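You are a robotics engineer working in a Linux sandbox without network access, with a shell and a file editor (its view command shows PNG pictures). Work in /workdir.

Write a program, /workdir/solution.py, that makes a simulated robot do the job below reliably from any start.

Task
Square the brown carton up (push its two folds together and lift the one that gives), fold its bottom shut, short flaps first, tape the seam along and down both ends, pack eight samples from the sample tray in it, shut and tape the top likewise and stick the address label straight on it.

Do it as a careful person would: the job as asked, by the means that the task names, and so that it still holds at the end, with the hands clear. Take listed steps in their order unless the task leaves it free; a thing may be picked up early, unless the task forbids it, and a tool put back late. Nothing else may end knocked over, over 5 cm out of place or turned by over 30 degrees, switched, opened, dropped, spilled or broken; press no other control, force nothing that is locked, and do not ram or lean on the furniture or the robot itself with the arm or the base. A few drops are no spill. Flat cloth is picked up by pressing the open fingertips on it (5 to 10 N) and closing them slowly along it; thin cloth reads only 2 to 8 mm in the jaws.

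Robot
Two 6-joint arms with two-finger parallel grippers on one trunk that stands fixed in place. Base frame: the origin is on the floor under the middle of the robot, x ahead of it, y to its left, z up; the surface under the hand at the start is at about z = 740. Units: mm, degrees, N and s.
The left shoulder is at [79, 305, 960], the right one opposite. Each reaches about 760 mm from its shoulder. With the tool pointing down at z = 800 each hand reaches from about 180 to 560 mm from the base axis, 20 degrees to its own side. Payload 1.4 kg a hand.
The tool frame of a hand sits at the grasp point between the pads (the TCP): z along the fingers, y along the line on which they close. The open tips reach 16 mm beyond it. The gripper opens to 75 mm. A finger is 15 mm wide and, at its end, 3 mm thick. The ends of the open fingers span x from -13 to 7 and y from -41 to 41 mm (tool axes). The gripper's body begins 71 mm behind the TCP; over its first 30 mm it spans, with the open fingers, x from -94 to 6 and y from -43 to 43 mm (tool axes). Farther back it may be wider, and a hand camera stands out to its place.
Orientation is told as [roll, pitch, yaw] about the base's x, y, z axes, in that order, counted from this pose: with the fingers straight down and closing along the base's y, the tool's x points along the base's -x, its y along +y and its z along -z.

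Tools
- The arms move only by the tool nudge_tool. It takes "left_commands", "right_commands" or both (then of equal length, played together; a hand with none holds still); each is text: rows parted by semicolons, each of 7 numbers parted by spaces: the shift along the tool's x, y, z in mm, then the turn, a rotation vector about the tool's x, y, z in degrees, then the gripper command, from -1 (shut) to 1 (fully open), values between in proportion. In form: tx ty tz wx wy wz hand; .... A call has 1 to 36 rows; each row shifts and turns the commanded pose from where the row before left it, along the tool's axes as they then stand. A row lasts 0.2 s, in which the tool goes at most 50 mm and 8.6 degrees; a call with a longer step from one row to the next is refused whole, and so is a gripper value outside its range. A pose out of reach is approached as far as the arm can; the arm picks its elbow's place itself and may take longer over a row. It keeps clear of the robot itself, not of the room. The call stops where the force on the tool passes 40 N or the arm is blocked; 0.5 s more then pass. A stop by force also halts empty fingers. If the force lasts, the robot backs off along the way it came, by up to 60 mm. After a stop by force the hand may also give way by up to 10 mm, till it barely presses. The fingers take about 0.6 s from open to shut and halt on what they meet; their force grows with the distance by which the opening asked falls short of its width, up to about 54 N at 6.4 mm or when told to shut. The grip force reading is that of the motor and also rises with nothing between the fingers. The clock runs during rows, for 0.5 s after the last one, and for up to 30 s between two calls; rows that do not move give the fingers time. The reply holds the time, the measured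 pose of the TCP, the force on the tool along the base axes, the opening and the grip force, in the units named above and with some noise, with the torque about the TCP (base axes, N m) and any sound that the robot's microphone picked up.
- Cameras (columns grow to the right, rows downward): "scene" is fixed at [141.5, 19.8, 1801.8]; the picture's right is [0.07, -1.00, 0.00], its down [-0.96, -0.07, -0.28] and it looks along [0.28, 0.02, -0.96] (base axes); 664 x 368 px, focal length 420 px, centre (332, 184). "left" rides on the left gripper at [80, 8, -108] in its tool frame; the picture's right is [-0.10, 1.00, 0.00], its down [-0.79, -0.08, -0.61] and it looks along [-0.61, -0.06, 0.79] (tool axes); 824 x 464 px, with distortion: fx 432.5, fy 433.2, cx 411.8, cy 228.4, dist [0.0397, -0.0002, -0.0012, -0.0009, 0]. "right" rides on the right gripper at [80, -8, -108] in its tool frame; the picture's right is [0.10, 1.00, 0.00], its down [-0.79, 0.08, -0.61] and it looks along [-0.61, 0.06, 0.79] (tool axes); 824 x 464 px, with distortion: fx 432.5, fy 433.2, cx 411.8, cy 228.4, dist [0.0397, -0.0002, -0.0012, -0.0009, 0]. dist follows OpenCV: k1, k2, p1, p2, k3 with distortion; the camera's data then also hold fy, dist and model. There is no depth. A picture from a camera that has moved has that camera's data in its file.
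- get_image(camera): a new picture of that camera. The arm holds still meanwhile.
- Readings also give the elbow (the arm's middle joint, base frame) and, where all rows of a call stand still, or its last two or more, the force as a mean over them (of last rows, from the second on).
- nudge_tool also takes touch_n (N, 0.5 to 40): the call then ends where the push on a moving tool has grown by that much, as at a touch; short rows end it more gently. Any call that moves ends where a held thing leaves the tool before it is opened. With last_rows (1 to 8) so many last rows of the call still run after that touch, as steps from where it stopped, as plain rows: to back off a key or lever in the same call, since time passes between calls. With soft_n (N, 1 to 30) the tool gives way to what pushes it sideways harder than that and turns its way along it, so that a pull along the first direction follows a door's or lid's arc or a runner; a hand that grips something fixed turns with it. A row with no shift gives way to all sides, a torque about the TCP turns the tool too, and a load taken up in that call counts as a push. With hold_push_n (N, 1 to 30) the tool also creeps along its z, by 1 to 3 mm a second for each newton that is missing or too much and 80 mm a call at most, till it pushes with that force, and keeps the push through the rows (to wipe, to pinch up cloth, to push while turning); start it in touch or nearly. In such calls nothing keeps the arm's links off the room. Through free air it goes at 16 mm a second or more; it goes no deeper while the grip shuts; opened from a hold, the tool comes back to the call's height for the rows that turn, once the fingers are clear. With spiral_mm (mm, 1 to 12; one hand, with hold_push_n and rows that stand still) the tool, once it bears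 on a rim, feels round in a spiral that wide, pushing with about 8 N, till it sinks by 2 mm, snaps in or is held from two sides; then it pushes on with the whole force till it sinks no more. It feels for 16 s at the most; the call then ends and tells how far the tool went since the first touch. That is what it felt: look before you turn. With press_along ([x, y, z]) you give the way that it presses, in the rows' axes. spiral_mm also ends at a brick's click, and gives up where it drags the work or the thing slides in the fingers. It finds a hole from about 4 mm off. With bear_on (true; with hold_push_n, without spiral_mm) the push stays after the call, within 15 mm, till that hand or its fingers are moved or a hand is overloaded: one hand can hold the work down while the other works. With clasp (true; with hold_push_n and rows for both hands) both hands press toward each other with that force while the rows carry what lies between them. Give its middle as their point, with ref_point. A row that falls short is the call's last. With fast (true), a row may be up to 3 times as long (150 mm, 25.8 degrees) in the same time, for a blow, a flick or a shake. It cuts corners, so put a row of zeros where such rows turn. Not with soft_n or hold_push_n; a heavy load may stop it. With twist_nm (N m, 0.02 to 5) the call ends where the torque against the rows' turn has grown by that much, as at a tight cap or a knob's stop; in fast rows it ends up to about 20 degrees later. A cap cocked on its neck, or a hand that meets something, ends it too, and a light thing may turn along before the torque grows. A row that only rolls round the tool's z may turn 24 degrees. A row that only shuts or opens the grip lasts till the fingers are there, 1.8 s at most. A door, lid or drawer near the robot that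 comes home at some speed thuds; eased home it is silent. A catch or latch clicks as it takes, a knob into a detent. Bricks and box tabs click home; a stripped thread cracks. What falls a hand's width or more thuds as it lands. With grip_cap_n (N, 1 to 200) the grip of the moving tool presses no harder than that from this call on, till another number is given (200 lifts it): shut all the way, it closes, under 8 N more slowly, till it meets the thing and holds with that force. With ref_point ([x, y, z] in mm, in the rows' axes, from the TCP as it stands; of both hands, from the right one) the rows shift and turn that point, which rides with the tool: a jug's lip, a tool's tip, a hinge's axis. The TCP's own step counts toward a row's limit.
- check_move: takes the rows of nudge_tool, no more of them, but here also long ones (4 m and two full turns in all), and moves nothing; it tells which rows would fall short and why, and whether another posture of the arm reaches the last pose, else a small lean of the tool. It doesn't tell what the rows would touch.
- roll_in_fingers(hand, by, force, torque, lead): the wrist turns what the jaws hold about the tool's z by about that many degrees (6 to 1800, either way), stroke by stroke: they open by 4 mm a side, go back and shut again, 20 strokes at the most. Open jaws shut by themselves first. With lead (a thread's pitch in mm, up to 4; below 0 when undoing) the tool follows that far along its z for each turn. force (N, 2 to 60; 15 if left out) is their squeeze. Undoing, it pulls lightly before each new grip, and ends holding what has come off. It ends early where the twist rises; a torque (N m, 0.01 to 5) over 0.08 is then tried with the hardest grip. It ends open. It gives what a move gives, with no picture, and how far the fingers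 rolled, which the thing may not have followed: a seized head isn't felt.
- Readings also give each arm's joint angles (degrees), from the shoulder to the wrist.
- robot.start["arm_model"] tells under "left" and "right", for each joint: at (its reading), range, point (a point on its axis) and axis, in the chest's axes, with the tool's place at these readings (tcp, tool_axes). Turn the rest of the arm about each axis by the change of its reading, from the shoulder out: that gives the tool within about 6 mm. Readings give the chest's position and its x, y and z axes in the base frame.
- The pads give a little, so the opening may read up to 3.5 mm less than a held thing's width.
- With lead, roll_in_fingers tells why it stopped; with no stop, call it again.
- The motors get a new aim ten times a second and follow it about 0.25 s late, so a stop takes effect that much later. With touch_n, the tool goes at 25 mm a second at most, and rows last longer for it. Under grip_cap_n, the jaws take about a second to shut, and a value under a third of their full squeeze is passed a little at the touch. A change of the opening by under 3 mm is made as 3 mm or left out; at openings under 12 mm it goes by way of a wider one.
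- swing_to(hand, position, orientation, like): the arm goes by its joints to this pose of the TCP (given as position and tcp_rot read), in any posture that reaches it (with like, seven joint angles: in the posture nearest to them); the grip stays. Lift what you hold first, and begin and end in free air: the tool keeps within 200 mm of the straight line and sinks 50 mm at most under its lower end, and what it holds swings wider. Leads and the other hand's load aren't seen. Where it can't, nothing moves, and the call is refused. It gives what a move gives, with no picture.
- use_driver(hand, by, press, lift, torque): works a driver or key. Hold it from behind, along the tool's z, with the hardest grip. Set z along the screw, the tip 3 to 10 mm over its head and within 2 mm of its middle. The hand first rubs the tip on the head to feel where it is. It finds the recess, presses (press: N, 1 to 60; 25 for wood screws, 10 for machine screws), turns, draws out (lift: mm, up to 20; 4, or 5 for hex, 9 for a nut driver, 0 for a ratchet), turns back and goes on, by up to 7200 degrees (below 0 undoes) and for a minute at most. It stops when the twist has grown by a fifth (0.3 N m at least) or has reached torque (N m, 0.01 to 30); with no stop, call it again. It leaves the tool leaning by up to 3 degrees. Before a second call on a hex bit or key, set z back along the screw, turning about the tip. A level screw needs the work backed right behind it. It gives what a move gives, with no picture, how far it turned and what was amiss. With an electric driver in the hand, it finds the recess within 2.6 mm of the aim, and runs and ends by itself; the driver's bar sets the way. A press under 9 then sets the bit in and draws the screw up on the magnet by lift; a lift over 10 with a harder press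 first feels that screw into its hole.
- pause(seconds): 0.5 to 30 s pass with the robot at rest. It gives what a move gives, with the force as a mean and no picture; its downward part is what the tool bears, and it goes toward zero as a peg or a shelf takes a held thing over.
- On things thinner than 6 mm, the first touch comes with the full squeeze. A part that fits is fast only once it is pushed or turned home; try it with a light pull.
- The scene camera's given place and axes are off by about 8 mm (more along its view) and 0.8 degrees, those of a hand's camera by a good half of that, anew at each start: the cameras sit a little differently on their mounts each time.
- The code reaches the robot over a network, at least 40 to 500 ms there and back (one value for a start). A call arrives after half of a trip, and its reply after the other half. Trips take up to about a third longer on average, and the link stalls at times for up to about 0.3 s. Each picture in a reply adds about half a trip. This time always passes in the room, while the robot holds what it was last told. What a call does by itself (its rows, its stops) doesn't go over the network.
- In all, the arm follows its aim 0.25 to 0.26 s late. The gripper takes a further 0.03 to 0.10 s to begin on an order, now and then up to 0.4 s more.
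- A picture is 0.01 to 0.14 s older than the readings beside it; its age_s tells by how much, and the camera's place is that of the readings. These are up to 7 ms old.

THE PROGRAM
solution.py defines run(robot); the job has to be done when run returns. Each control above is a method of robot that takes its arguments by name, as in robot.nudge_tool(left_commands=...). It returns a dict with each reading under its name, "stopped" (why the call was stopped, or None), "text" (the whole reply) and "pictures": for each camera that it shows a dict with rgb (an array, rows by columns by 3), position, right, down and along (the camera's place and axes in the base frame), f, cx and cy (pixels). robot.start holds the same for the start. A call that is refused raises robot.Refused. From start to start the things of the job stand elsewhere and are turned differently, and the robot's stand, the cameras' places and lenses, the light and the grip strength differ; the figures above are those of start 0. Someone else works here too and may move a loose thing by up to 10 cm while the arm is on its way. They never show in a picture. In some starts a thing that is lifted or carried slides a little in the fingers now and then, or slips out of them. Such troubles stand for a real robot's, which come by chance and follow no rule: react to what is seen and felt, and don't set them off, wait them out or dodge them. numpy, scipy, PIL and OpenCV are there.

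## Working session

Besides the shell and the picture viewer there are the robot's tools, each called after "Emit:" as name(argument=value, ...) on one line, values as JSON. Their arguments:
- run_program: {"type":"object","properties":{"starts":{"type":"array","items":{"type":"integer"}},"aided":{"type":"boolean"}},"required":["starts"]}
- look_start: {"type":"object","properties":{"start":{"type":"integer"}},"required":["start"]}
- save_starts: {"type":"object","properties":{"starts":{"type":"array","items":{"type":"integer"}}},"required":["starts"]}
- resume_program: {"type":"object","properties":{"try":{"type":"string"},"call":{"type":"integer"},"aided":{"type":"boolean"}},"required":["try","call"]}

Start 0 reads:
time: 0.0
left_position: [314.1, 380.4, 1008.6]
left_tcp_rot: [0.2, -0.3, -0.4]
left_force: [-0.9, -0.1, -0.5]
left_torque: [0.0, 0.01, 0.02]
left_grip_width: 74.9
left_grip_force: 0.0
left_joint angles: [-15.0, 7.9, 0.0, 89.6, 82.1, 90.1, -15.4]
left_elbow: [114.2, 314.9, 1221.0]
right_position: [271.3, 42.6, 961.8]
right_tcp_rot: [0.1, -0.5, 0.2]
right_force: [0.2, -1.1, -0.1]
right_torque: [-0.01, -0.04, -0.01]
right_grip_width: 74.9
right_grip_force: 0.0
right_joint angles: [53.5, 36.1, 0.0, 61.0, 82.6, 90.3, 53.2]
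right_elbow: [163.9, -158.9, 1173.0]
chest position: [-0.0, 0.0, 960.2]
chest axes: [[1.0, 0.0, 0.0], [0.0, 1.0, 0.0], [0.0, 0.0, 1.0]]
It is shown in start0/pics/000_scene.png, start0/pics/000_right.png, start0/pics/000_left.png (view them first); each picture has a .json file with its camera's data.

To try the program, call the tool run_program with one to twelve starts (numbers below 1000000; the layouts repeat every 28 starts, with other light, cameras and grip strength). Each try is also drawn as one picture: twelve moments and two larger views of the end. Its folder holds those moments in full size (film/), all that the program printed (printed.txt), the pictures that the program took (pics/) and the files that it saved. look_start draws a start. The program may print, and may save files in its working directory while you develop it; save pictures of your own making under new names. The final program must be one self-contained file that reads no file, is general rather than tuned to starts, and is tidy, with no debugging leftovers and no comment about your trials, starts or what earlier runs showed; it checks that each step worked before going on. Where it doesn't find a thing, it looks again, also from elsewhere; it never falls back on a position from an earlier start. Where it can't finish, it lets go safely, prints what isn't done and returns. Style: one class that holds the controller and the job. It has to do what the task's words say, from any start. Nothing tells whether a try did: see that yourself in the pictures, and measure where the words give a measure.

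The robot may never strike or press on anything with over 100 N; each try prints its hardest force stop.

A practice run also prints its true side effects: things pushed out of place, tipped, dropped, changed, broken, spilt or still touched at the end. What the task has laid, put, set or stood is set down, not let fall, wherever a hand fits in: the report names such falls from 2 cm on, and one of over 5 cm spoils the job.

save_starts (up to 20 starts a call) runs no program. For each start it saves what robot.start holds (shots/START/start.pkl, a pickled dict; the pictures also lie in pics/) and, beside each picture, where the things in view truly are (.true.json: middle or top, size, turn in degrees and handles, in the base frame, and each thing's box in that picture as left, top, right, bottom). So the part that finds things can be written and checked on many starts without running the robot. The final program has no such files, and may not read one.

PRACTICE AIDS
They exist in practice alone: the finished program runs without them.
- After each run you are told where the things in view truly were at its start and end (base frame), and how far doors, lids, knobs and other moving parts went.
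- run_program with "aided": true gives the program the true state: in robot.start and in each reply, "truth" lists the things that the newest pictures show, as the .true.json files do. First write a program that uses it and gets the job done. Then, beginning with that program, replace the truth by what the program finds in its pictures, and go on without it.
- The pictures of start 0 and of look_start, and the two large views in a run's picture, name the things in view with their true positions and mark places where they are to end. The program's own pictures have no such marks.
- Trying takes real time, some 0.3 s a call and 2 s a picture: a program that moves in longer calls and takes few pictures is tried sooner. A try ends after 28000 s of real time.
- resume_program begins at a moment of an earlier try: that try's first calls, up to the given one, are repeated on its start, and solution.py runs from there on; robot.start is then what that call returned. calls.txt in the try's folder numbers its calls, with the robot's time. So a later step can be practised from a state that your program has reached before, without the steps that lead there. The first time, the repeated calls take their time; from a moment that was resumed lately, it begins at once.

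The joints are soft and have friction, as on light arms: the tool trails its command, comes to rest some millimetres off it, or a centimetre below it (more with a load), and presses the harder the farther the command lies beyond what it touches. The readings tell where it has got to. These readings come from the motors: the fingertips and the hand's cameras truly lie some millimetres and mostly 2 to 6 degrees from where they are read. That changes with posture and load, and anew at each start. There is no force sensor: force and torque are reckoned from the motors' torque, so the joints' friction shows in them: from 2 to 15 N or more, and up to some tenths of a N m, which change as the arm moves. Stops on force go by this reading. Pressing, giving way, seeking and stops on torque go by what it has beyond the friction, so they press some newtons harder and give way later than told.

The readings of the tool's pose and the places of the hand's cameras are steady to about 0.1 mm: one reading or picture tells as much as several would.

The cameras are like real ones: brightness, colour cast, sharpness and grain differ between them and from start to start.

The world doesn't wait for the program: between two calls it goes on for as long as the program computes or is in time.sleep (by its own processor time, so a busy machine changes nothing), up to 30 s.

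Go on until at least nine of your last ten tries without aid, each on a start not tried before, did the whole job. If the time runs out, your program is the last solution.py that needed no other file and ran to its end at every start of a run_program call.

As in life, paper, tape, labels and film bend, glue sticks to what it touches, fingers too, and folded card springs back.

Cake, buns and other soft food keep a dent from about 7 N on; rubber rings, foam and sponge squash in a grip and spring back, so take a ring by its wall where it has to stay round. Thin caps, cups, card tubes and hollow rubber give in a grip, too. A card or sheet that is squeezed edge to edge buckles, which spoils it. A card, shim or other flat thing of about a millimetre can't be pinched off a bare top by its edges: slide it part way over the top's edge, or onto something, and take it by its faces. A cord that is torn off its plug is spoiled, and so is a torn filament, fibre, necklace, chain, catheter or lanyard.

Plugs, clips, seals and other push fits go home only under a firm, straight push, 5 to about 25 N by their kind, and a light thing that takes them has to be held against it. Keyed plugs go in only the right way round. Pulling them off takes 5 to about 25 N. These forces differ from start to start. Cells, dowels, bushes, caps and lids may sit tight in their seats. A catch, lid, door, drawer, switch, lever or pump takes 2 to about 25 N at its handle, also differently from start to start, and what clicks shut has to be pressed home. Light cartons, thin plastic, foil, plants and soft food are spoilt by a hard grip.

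```bash
cd /workdir; ls -laR . | head -50; cat start0/pics/*.json; nproc; free -g; python3 -c "import cv2, scipy, numpy; print(cv2.__version__, scipy.__version__, numpy.__version__)"
```

```text
.:
total 16
drwxr-xr-x  4 agent agent 4096 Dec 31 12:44 .
drwxr-xr-x 22 root  root  4096 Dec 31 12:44 ..
drwxr-xr-x  2 agent agent 4096 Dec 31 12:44 pics
drwxr-xr-x  3 agent agent 4096 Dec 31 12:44 start0

./pics:
total 8
drwxr-xr-x 2 agent agent 4096 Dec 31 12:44 .
drwxr-xr-x 4 agent agent 4096 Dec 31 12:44 ..

./start0:
total 12
drwxr-xr-x 3 agent agent 4096 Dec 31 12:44 .
drwxr-xr-x 4 agent agent 4096 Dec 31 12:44 ..
drwxr-xr-x 2 agent agent 4096 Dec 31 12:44 pics

./start0/pics:
total 1316
drwxr-xr-x 2 agent agent   4096 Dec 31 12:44 .
drwxr-xr-x 3 agent agent   4096 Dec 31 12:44 ..
-rw-r--r-- 1 agent agent    275 Jan  1  1970 000_left.json
-rw-r--r-- 1 agent agent 521270 Jan  1  1970 000_left.png
-rw-r--r-- 1 agent agent    272 Jan  1  1970 000_right.json
-rw-r--r-- 1 agent agent 427639 Jan  1  1970 000_right.png
-rw-r--r-- 1 agent agent    192 Jan  1  1970 000_scene.json
-rw-r--r-- 1 agent agent 369903 Jan  1  1970 000_scene.png
{"position": [233.6, 387.5, 1116.5], "right": [0.1037, 0.9946, 0.0033], "down": [0.7825, -0.0836, 0.617], "along": [0.6139, -0.0614, -0.787], "f": 432.5, "cx": 411.8, "cy": 228.4, "fy": 433.2, "dist": [0.0397, -0.0002, -0.0012, -0.0009, 0], "model": "radial", "age_s": 0.091}{"position": [190.6, 34.5, 1068.4], "right": [-0.1017, 0.9949, -0.001], "down": [0.7813, 0.0804, 0.619], "along": [0.6159, 0.0621, -0.7854], "f": 432.5, "cx": 411.8, "cy": 228.4, "fy": 433.2, "dist": [0.0397, -0.0002, -0.0012, -0.0009, 0], "model": "radial", "age_s": 0.1}{"position": [141.5, 19.8, 1801.8], "right": [0.0718, -0.9974, 0.0], "down": [-0.9581, -0.069, -0.2781], "along":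 [0.2774, 0.02, -0.9605], "f": 420.1, "cx": 332.0, "cy": 184.0, "age_s": 0.098}2
               total        used        free      shared  buff/cache   available
Mem:               3           0           3           0           0           3
Swap:              0           0           0
4.12.0 1.16.1 2.3.5
```

View /workdir/start0/pics/000_scene.png

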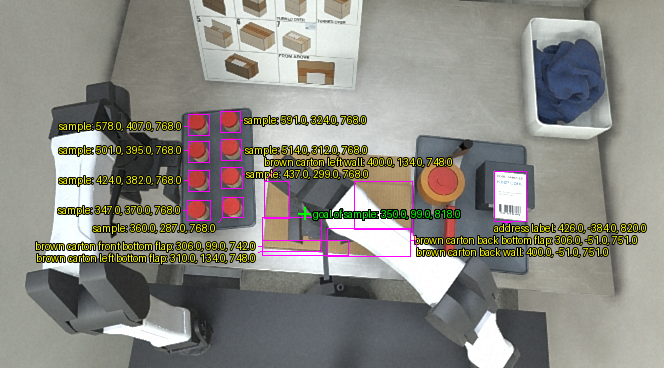

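View /workdir/start0/pics/000_right.png

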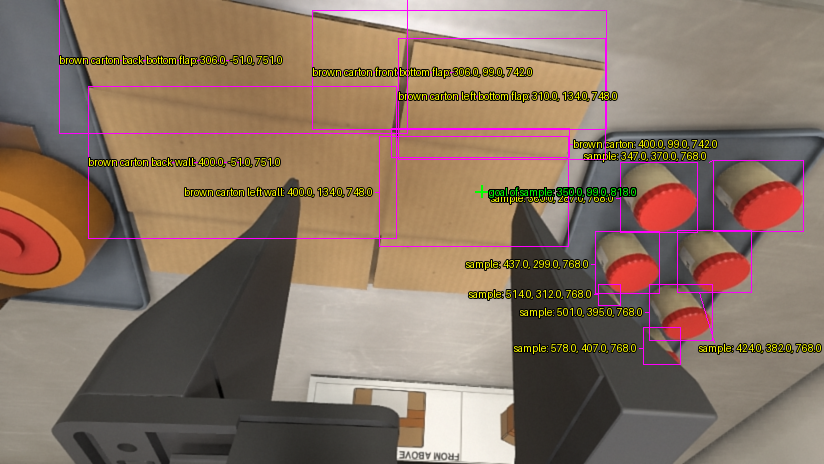

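View /workdir/start0/pics/000_left.png

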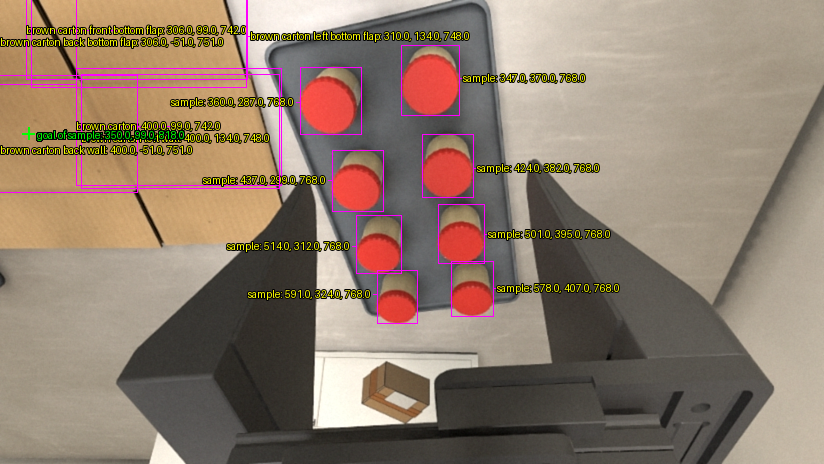

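Emit:
save_starts(starts=[0,1,2,3,4,5,6,7,8,9,10,11,12,13,14,15,16,17,18,19])

```text
shots/0: start.pkl, pics/000_scene.true.json, pics/000_right.true.json, pics/000_left.true.json
shots/1: start.pkl, pics/000_scene.true.json, pics/000_right.true.json, pics/000_left.true.json
shots/2: start.pkl, pics/000_scene.true.json, pics/000_right.true.json, pics/000_left.true.json
shots/3: start.pkl, pics/000_scene.true.json, pics/000_right.true.json, pics/000_left.true.json
shots/4: start.pkl, pics/000_scene.true.json, pics/000_right.true.json, pics/000_left.true.json
shots/5: start.pkl, pics/000_scene.true.json, pics/000_right.true.json, pics/000_left.true.json
shots/6: start.pkl, pics/000_scene.true.json, pics/000_right.true.json, pics/000_left.true.json
shots/7: start.pkl, pics/000_scene.true.json, pics/000_right.true.json, pics/000_left.true.json
shots/8: start.pkl, pics/000_scene.true.json, pics/000_right.true.json, pics/000_left.true.json
shots/9: start.pkl, pics/000_scene.true.json, pics/000_right.true.json, pics/000_left.true.json
shots/10: start.pkl, pics/000_scene.true.json, pics/000_right.true.json, pics/000_left.true.json
shots/11: start.pkl, pics/000_scene.true.json, pics/000_right.true.json, pics/000_left.true.json
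shots/12: start.pkl, pics/000_scene.true.json, pics/000_right.true.json, pics/000_left.true.json
shots/13: start.pkl, pics/000_scene.true.json, pics/000_right.true.json, pics/000_left.true.json
shots/14: start.pkl, pics/000_scene.true.json, pics/000_right.true.json, pics/000_left.true.json
shots/15: start.pkl, pics/000_scene.true.json, pics/000_right.true.json, pics/000_left.true.json
shots/16: start.pkl, pics/000_scene.true.json, pics/000_right.true.json, pics/000_left.true.json
shots/17: start.pkl, pics/000_scene.true.json, pics/000_right.true.json, pics/000_left.true.json
shots/18: start.pkl, pics/000_scene.true.json, pics/000_right.true.json, pics/000_left.true.json
shots/19: start.pkl, pics/000_scene.true.json, pics/000_right.true.json, pics/000_left.true.json
```

Emit:
save_starts(starts=[20,21,22,23,24,25,26,27])

```text
shots/20: start.pkl, pics/000_scene.true.json, pics/000_right.true.json, pics/000_left.true.json
shots/21: start.pkl, pics/000_scene.true.json, pics/000_right.true.json, pics/000_left.true.json
shots/22: start.pkl, pics/000_scene.true.json, pics/000_right.true.json, pics/000_left.true.json
shots/23: start.pkl, pics/000_scene.true.json, pics/000_right.true.json, pics/000_left.true.json
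shots/24: start.pkl, pics/000_scene.true.json, pics/000_right.true.json, pics/000_left.true.json
shots/25: start.pkl, pics/000_scene.true.json, pics/000_right.true.json, pics/000_left.true.json
shots/26: start.pkl, pics/000_scene.true.json, pics/000_right.true.json, pics/000_left.true.json
shots/27: start.pkl, pics/000_scene.true.json, pics/000_right.true.json, pics/000_left.true.json
```

```bash
cd /workdir; ls shots/0 shots/0/pics; python3 -c "
import json
d=json.load(open('shots/0/pics/000_scene.true.json'))
print(type(d))
for x in (d if isinstance(d,list) else d.items()): print(x)
import pickle
s=pickle.load(open('shots/0/start.pkl','rb'))
for k,v in s.items():
    if k!='pictures': print(k,v)
for k,v in s['pictures'].items(): print(k,{a:b for a,b in v.items() if a!='rgb'})
"
```

```text
shots/0:
pics
start.pkl

shots/0/pics:
000_left.json
000_left.png
000_left.true.json
000_right.json
000_right.png
000_right.true.json
000_scene.json
000_scene.png
000_scene.true.json
<class 'dict'>
('time_s', 0.0)
('things', [{'name': 'brown carton', 'centre': [400.0, 99.0, 742.0], 'size': [220.0, 111.0, 4.0], 'yaw': -90.0, 'tilt': 0, 'foot_top_z': [740.0, 743.0]}, {'name': 'sample', 'centre': [437.0, 299.0, 768.0], 'size': [45.0, 45.0, 46.0], 'yaw': 90.0, 'tilt': 0, 'foot_top_z': [745.0, 791.0], 'box': [221, 167, 242, 188]}, {'name': 'brown carton inside', 'top': [350.0, 99.0, 818.0], 'size': [208.0, 138.0], 'yaw': -90.0}, {'name': 'sample', 'centre': [360.0, 287.0, 768.0], 'size': [45.0, 45.0, 46.0], 'yaw': 104.0, 'tilt': 0, 'foot_top_z': [745.0, 791.0], 'box': [222, 197, 243, 217]}, {'name': 'sample', 'centre': [424.0, 382.0, 768.0], 'size': [45.0, 45.0, 46.0], 'yaw': 97.0, 'tilt': 0, 'foot_top_z': [745.0, 791.0], 'box': [188, 170, 209, 191]}, {'name': 'sample', 'centre': [501.0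, 395.0, 768.0], 'size': [45.0, 45.0, 46.0], 'yaw': 108.0, 'tilt': 0, 'foot_top_z': [745.0, 791.0], 'box': [188, 141, 209, 162]}, {'name': 'sample', 'centre': [591.0, 324.0, 768.0], 'size': [45.0, 45.0, 46.0], 'yaw': 87.0, 'tilt': 0, 'foot_top_z': [745.0, 791.0], 'box': [220, 111, 240, 132]}, {'name': 'sample', 'centre': [578.0, 407.0, 768.0], 'size': [45.0, 45.0, 46.0], 'yaw': 94.0, 'tilt': 0, 'foot_top_z': [745.0, 791.0], 'box': [188, 114, 209, 135]}, {'name': 'sample', 'centre': [347.0, 370.0, 768.0], 'size': [45.0, 45.0, 46.0], 'yaw': 111.0, 'tilt': 0, 'foot_top_z': [745.0, 791.0], 'box': [187, 200, 210, 220]}, {'name': 'sample', 'centre': [514.0, 312.0, 768.0], 'size': [45.0, 45.0, 46.0], 'yaw': 101.0, 'tilt': 0, 'foot_top_z': [745.0, 791.0], 'box': [221, 139, 241, 160]}, {'name': 'address label', 'centre': [426.0, -384.0, 820.0], 'size': [76.0, 114.0, 0.0], 'yaw': -92.0, 'tilt': 0, 'foot_top_z': [819.0, 821.0], 'box': [494, 171, 526, 221]}, {'name': 'brown carton front bottom flap', 'centre': [306.0, 99.0, 742.0], 'handles': [[276.0, 135.0, 742.0]], 'moves': 'turns', 'axis': [0.0, 1.0, 0.0], 'pivot': [344.0, 99.0, 742.0], 'now': 0.0, 'shut_open': [90.0, 0.0], 'box': [262, 240, 348, 255]}, {'name': 'brown carton left bottom flap', 'centre': [310.0, 134.0, 748.0], 'handles': [[280.0, 110.0, 749.0]], 'moves': 'turns', 'axis': [0.0, -1.0, 0.03], 'pivot': [348.0, 134.0, 748.0], 'now': 0.0, 'shut_open': [90.0, 0.0], 'box': [262, 217, 321, 251]}, {'name': 'brown carton back bottom flap', 'centre': [306.0, -51.0, 751.0], 'handles': [[276.0, -87.0, 751.0]], 'moves': 'turns', 'axis': [0.0, -1.0, 0.0], 'pivot': [344.0, -51.0, 751.0], 'now': 0.0, 'shut_open': [90.0, 0.0], 'box': [327, 228, 410, 256]}, {'name': 'brown carton left wall', 'centre': [400.0, 134.0, 748.0], 'moves':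 'turns', 'axis': [-1.0, 0.0, 0.0], 'pivot': [400.0, 59.0, 749.0], 'now': 2.0, 'shut_open': [90.0, 0.0], 'box': [264, 181, 289, 218]}, {'name': 'brown carton back wall', 'centre': [400.0, -51.0, 751.0], 'moves': 'turns', 'axis': [-1.0, 0.0, 0.0], 'pivot': [400.0, -161.0, 749.0], 'now': 178.0, 'shut_open': [90.0, 0.0], 'box': [354, 181, 412, 229]}])
stopped None
text time: 0.0
left_position: [314.1, 380.4, 1008.6]
left_tcp_rot: [0.2, -0.3, -0.4]
left_force: [-0.9, -0.1, -0.5]
left_torque: [0.0, 0.01, 0.02]
left_grip_width: 74.9
left_grip_force: 0.0
left_joint angles: [-15.0, 7.9, 0.0, 89.6, 82.1, 90.1, -15.4]
left_elbow: [114.2, 314.9, 1221.0]
right_position: [271.3, 42.6, 961.8]
right_tcp_rot: [0.1, -0.5, 0.2]
right_force: [0.2, -1.1, -0.1]
right_torque: [-0.01, -0.04, -0.01]
right_grip_width: 74.9
right_grip_force: 0.0
right_joint angles: [53.5, 36.1, 0.0, 61.0, 82.6, 90.3, 53.2]
right_elbow: [163.9, -158.9, 1173.0]
chest position: [-0.0, 0.0, 960.2]
chest axes: [[1.0, 0.0, 0.0], [0.0, 1.0, 0.0], [0.0, 0.0, 1.0]]
time 0.0
left_position [314.1, 380.4, 1008.6]
left_tcp_rot [0.2, -0.3, -0.4]
left_force [-0.9, -0.1, -0.5]
left_torque [0.0, 0.01, 0.02]
left_grip_width 74.9
left_grip_force 0.0
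left_joint angles [-15.0, 7.9, 0.0, 89.6, 82.1, 90.1, -15.4]
left_elbow [114.2, 314.9, 1221.0]
right_position [271.3, 42.6, 961.8]
right_tcp_rot [0.1, -0.5, 0.2]
right_force [0.2, -1.1, -0.1]
right_torque [-0.01, -0.04, -0.01]
right_grip_width 74.9
right_grip_force 0.0
right_joint angles [53.5, 36.1, 0.0, 61.0, 82.6, 90.3, 53.2]
right_elbow [163.9, -158.9, 1173.0]
chest position [-0.0, 0.0, 960.2]
chest axes [[1.0, 0.0, 0.0], [0.0, 1.0, 0.0], [0.0, 0.0, 1.0]]
arm_model {'left': {'at': [-14.98, 7.91, 0.0, 89.57, 82.13, 90.13, -15.35], 'range': [[-148.0, 173.0], [-88.0, 118.0], [0.0, 0.0], [2.0, 175.0], [-88.0, 88.0], [2.0, 178.0], [-118.0, 118.0]], 'point': [[60.0, 300.0, -40.9], [79.3, 305.1, 0.0], [79.3, 305.1, 0.0], [114.4, 314.5, 261.5], [356.6, 379.4, 289.1], [395.2, 389.7, 215.4], [357.3, 379.7, 179.8]], 'axis': [[0.0, 0.0, -1.0], [-0.2585, 0.966, 0.0], [0.0, 0.0, 0.0], [-0.2585, 0.966, 0.0], [-0.2585, 0.966, 0.0], [0.966, 0.2585, 0.0068], [-0.006, -0.0039, 1.0]], 'slides': [False, False, False, False, False, False, False], 'tcp': [314.1, 380.4, 48.5], 'tool_axes': [[-1.0, 0.0064, -0.006], [0.0064, 1.0, 0.0039], [0.006, 0.0039, -1.0]]}, 'right': {'at': [53.46, 36.1, 0.0, 61.0, 82.57, 90.35, 53.24], 'range': [[-148.0, 173.0], [-88.0, 118.0], [0.0, 0.0], [2.0, 175.0], [-88.0, 88.0], [2.0, 178.0], [-118.0, 118.0]], 'point': [[60.0, -300.0, -40.9], [71.9, -283.9, 0.0], [71.9, -283.9, 0.0], [164.5, -158.9, 213.3], [313.6, 42.4, 242.6], [337.4, 74.4, 168.8], [314.2, 42.7, 133.3]], 'axis': [[0.0, 0.0, 1.0], [-0.8035, 0.5953, 0.0], [0.0, 0.0, 0.0], [-0.8035, 0.5953, 0.0], [-0.8035, 0.5953, 0.0], [-0.5953, -0.8035, -0.0058], [0.0083, 0.0011, -1.0]], 'slides': [False, False, False, False, False, False, False], 'tcp': [271.3, 42.7, 1.9], 'tool_axes': [[-1.0, -0.0038, -0.0083],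 [-0.0038, 1.0, 0.001], [0.0083, 0.0011, -1.0]]}}
scene {'position': array([ 141.5,   19.8, 1801.8]), 'right': array([ 0.0718, -0.9974,  0.    ]), 'down': array([-0.9581, -0.069 , -0.2781]), 'along': array([ 0.2774,  0.02  , -0.9605]), 'f': 420.1, 'cx': 332.0, 'cy': 184.0, 'age_s': 0.098}
right {'position': array([ 190.6,   34.5, 1068.4]), 'right': array([-0.1017,  0.9949, -0.001 ]), 'down': array([0.7813, 0.0804, 0.619 ]), 'along': array([ 0.6159,  0.0621, -0.7854]), 'f': 432.5, 'cx': 411.8, 'cy': 228.4, 'fy': 433.2, 'dist': array([ 0.0397, -0.0002, -0.0012, -0.0009,  0.    ]), 'model': 'radial', 'age_s': 0.1}
left {'position': array([ 233.6,  387.5, 1116.5]), 'right': array([0.1037, 0.9946, 0.0033]), 'down': array([ 0.7825, -0.0836,  0.617 ]), 'along': array([ 0.6139, -0.0614, -0.787 ]), 'f': 432.5, 'cx': 411.8, 'cy': 228.4, 'fy': 433.2, 'dist': array([ 0.0397, -0.0002, -0.0012, -0.0009,  0.    ]), 'model': 'radial', 'age_s': 0.091}
```

```bash
cd /workdir; mkdir -p tmp; python3 -c "
import cv2,numpy as np
for k in range(0,28,7*2):
    ims=[cv2.imread(f'shots/{i}/pics/000_scene.png') for i in range(k,k+14)]
    for i,im in enumerate(ims): cv2.putText(im,str(k+i),(5,25),0,1,(0,0,255),2)
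    ims.append(ims[0]*0)
    m=np.vstack([np.hstack(ims[j*3:j*3+3]) for j in range(5)])
    cv2.imwrite(f'tmp/m{k}.png',m)
im=cv2.imread('shots/0/pics/000_scene.png')
cv2.imwrite('tmp/s0.png',cv2.resize(im,None,fx=3,fy=3,interpolation=cv2.INTER_CUBIC))
"; pip list 2>/dev/null
```

```text
(no output)
```

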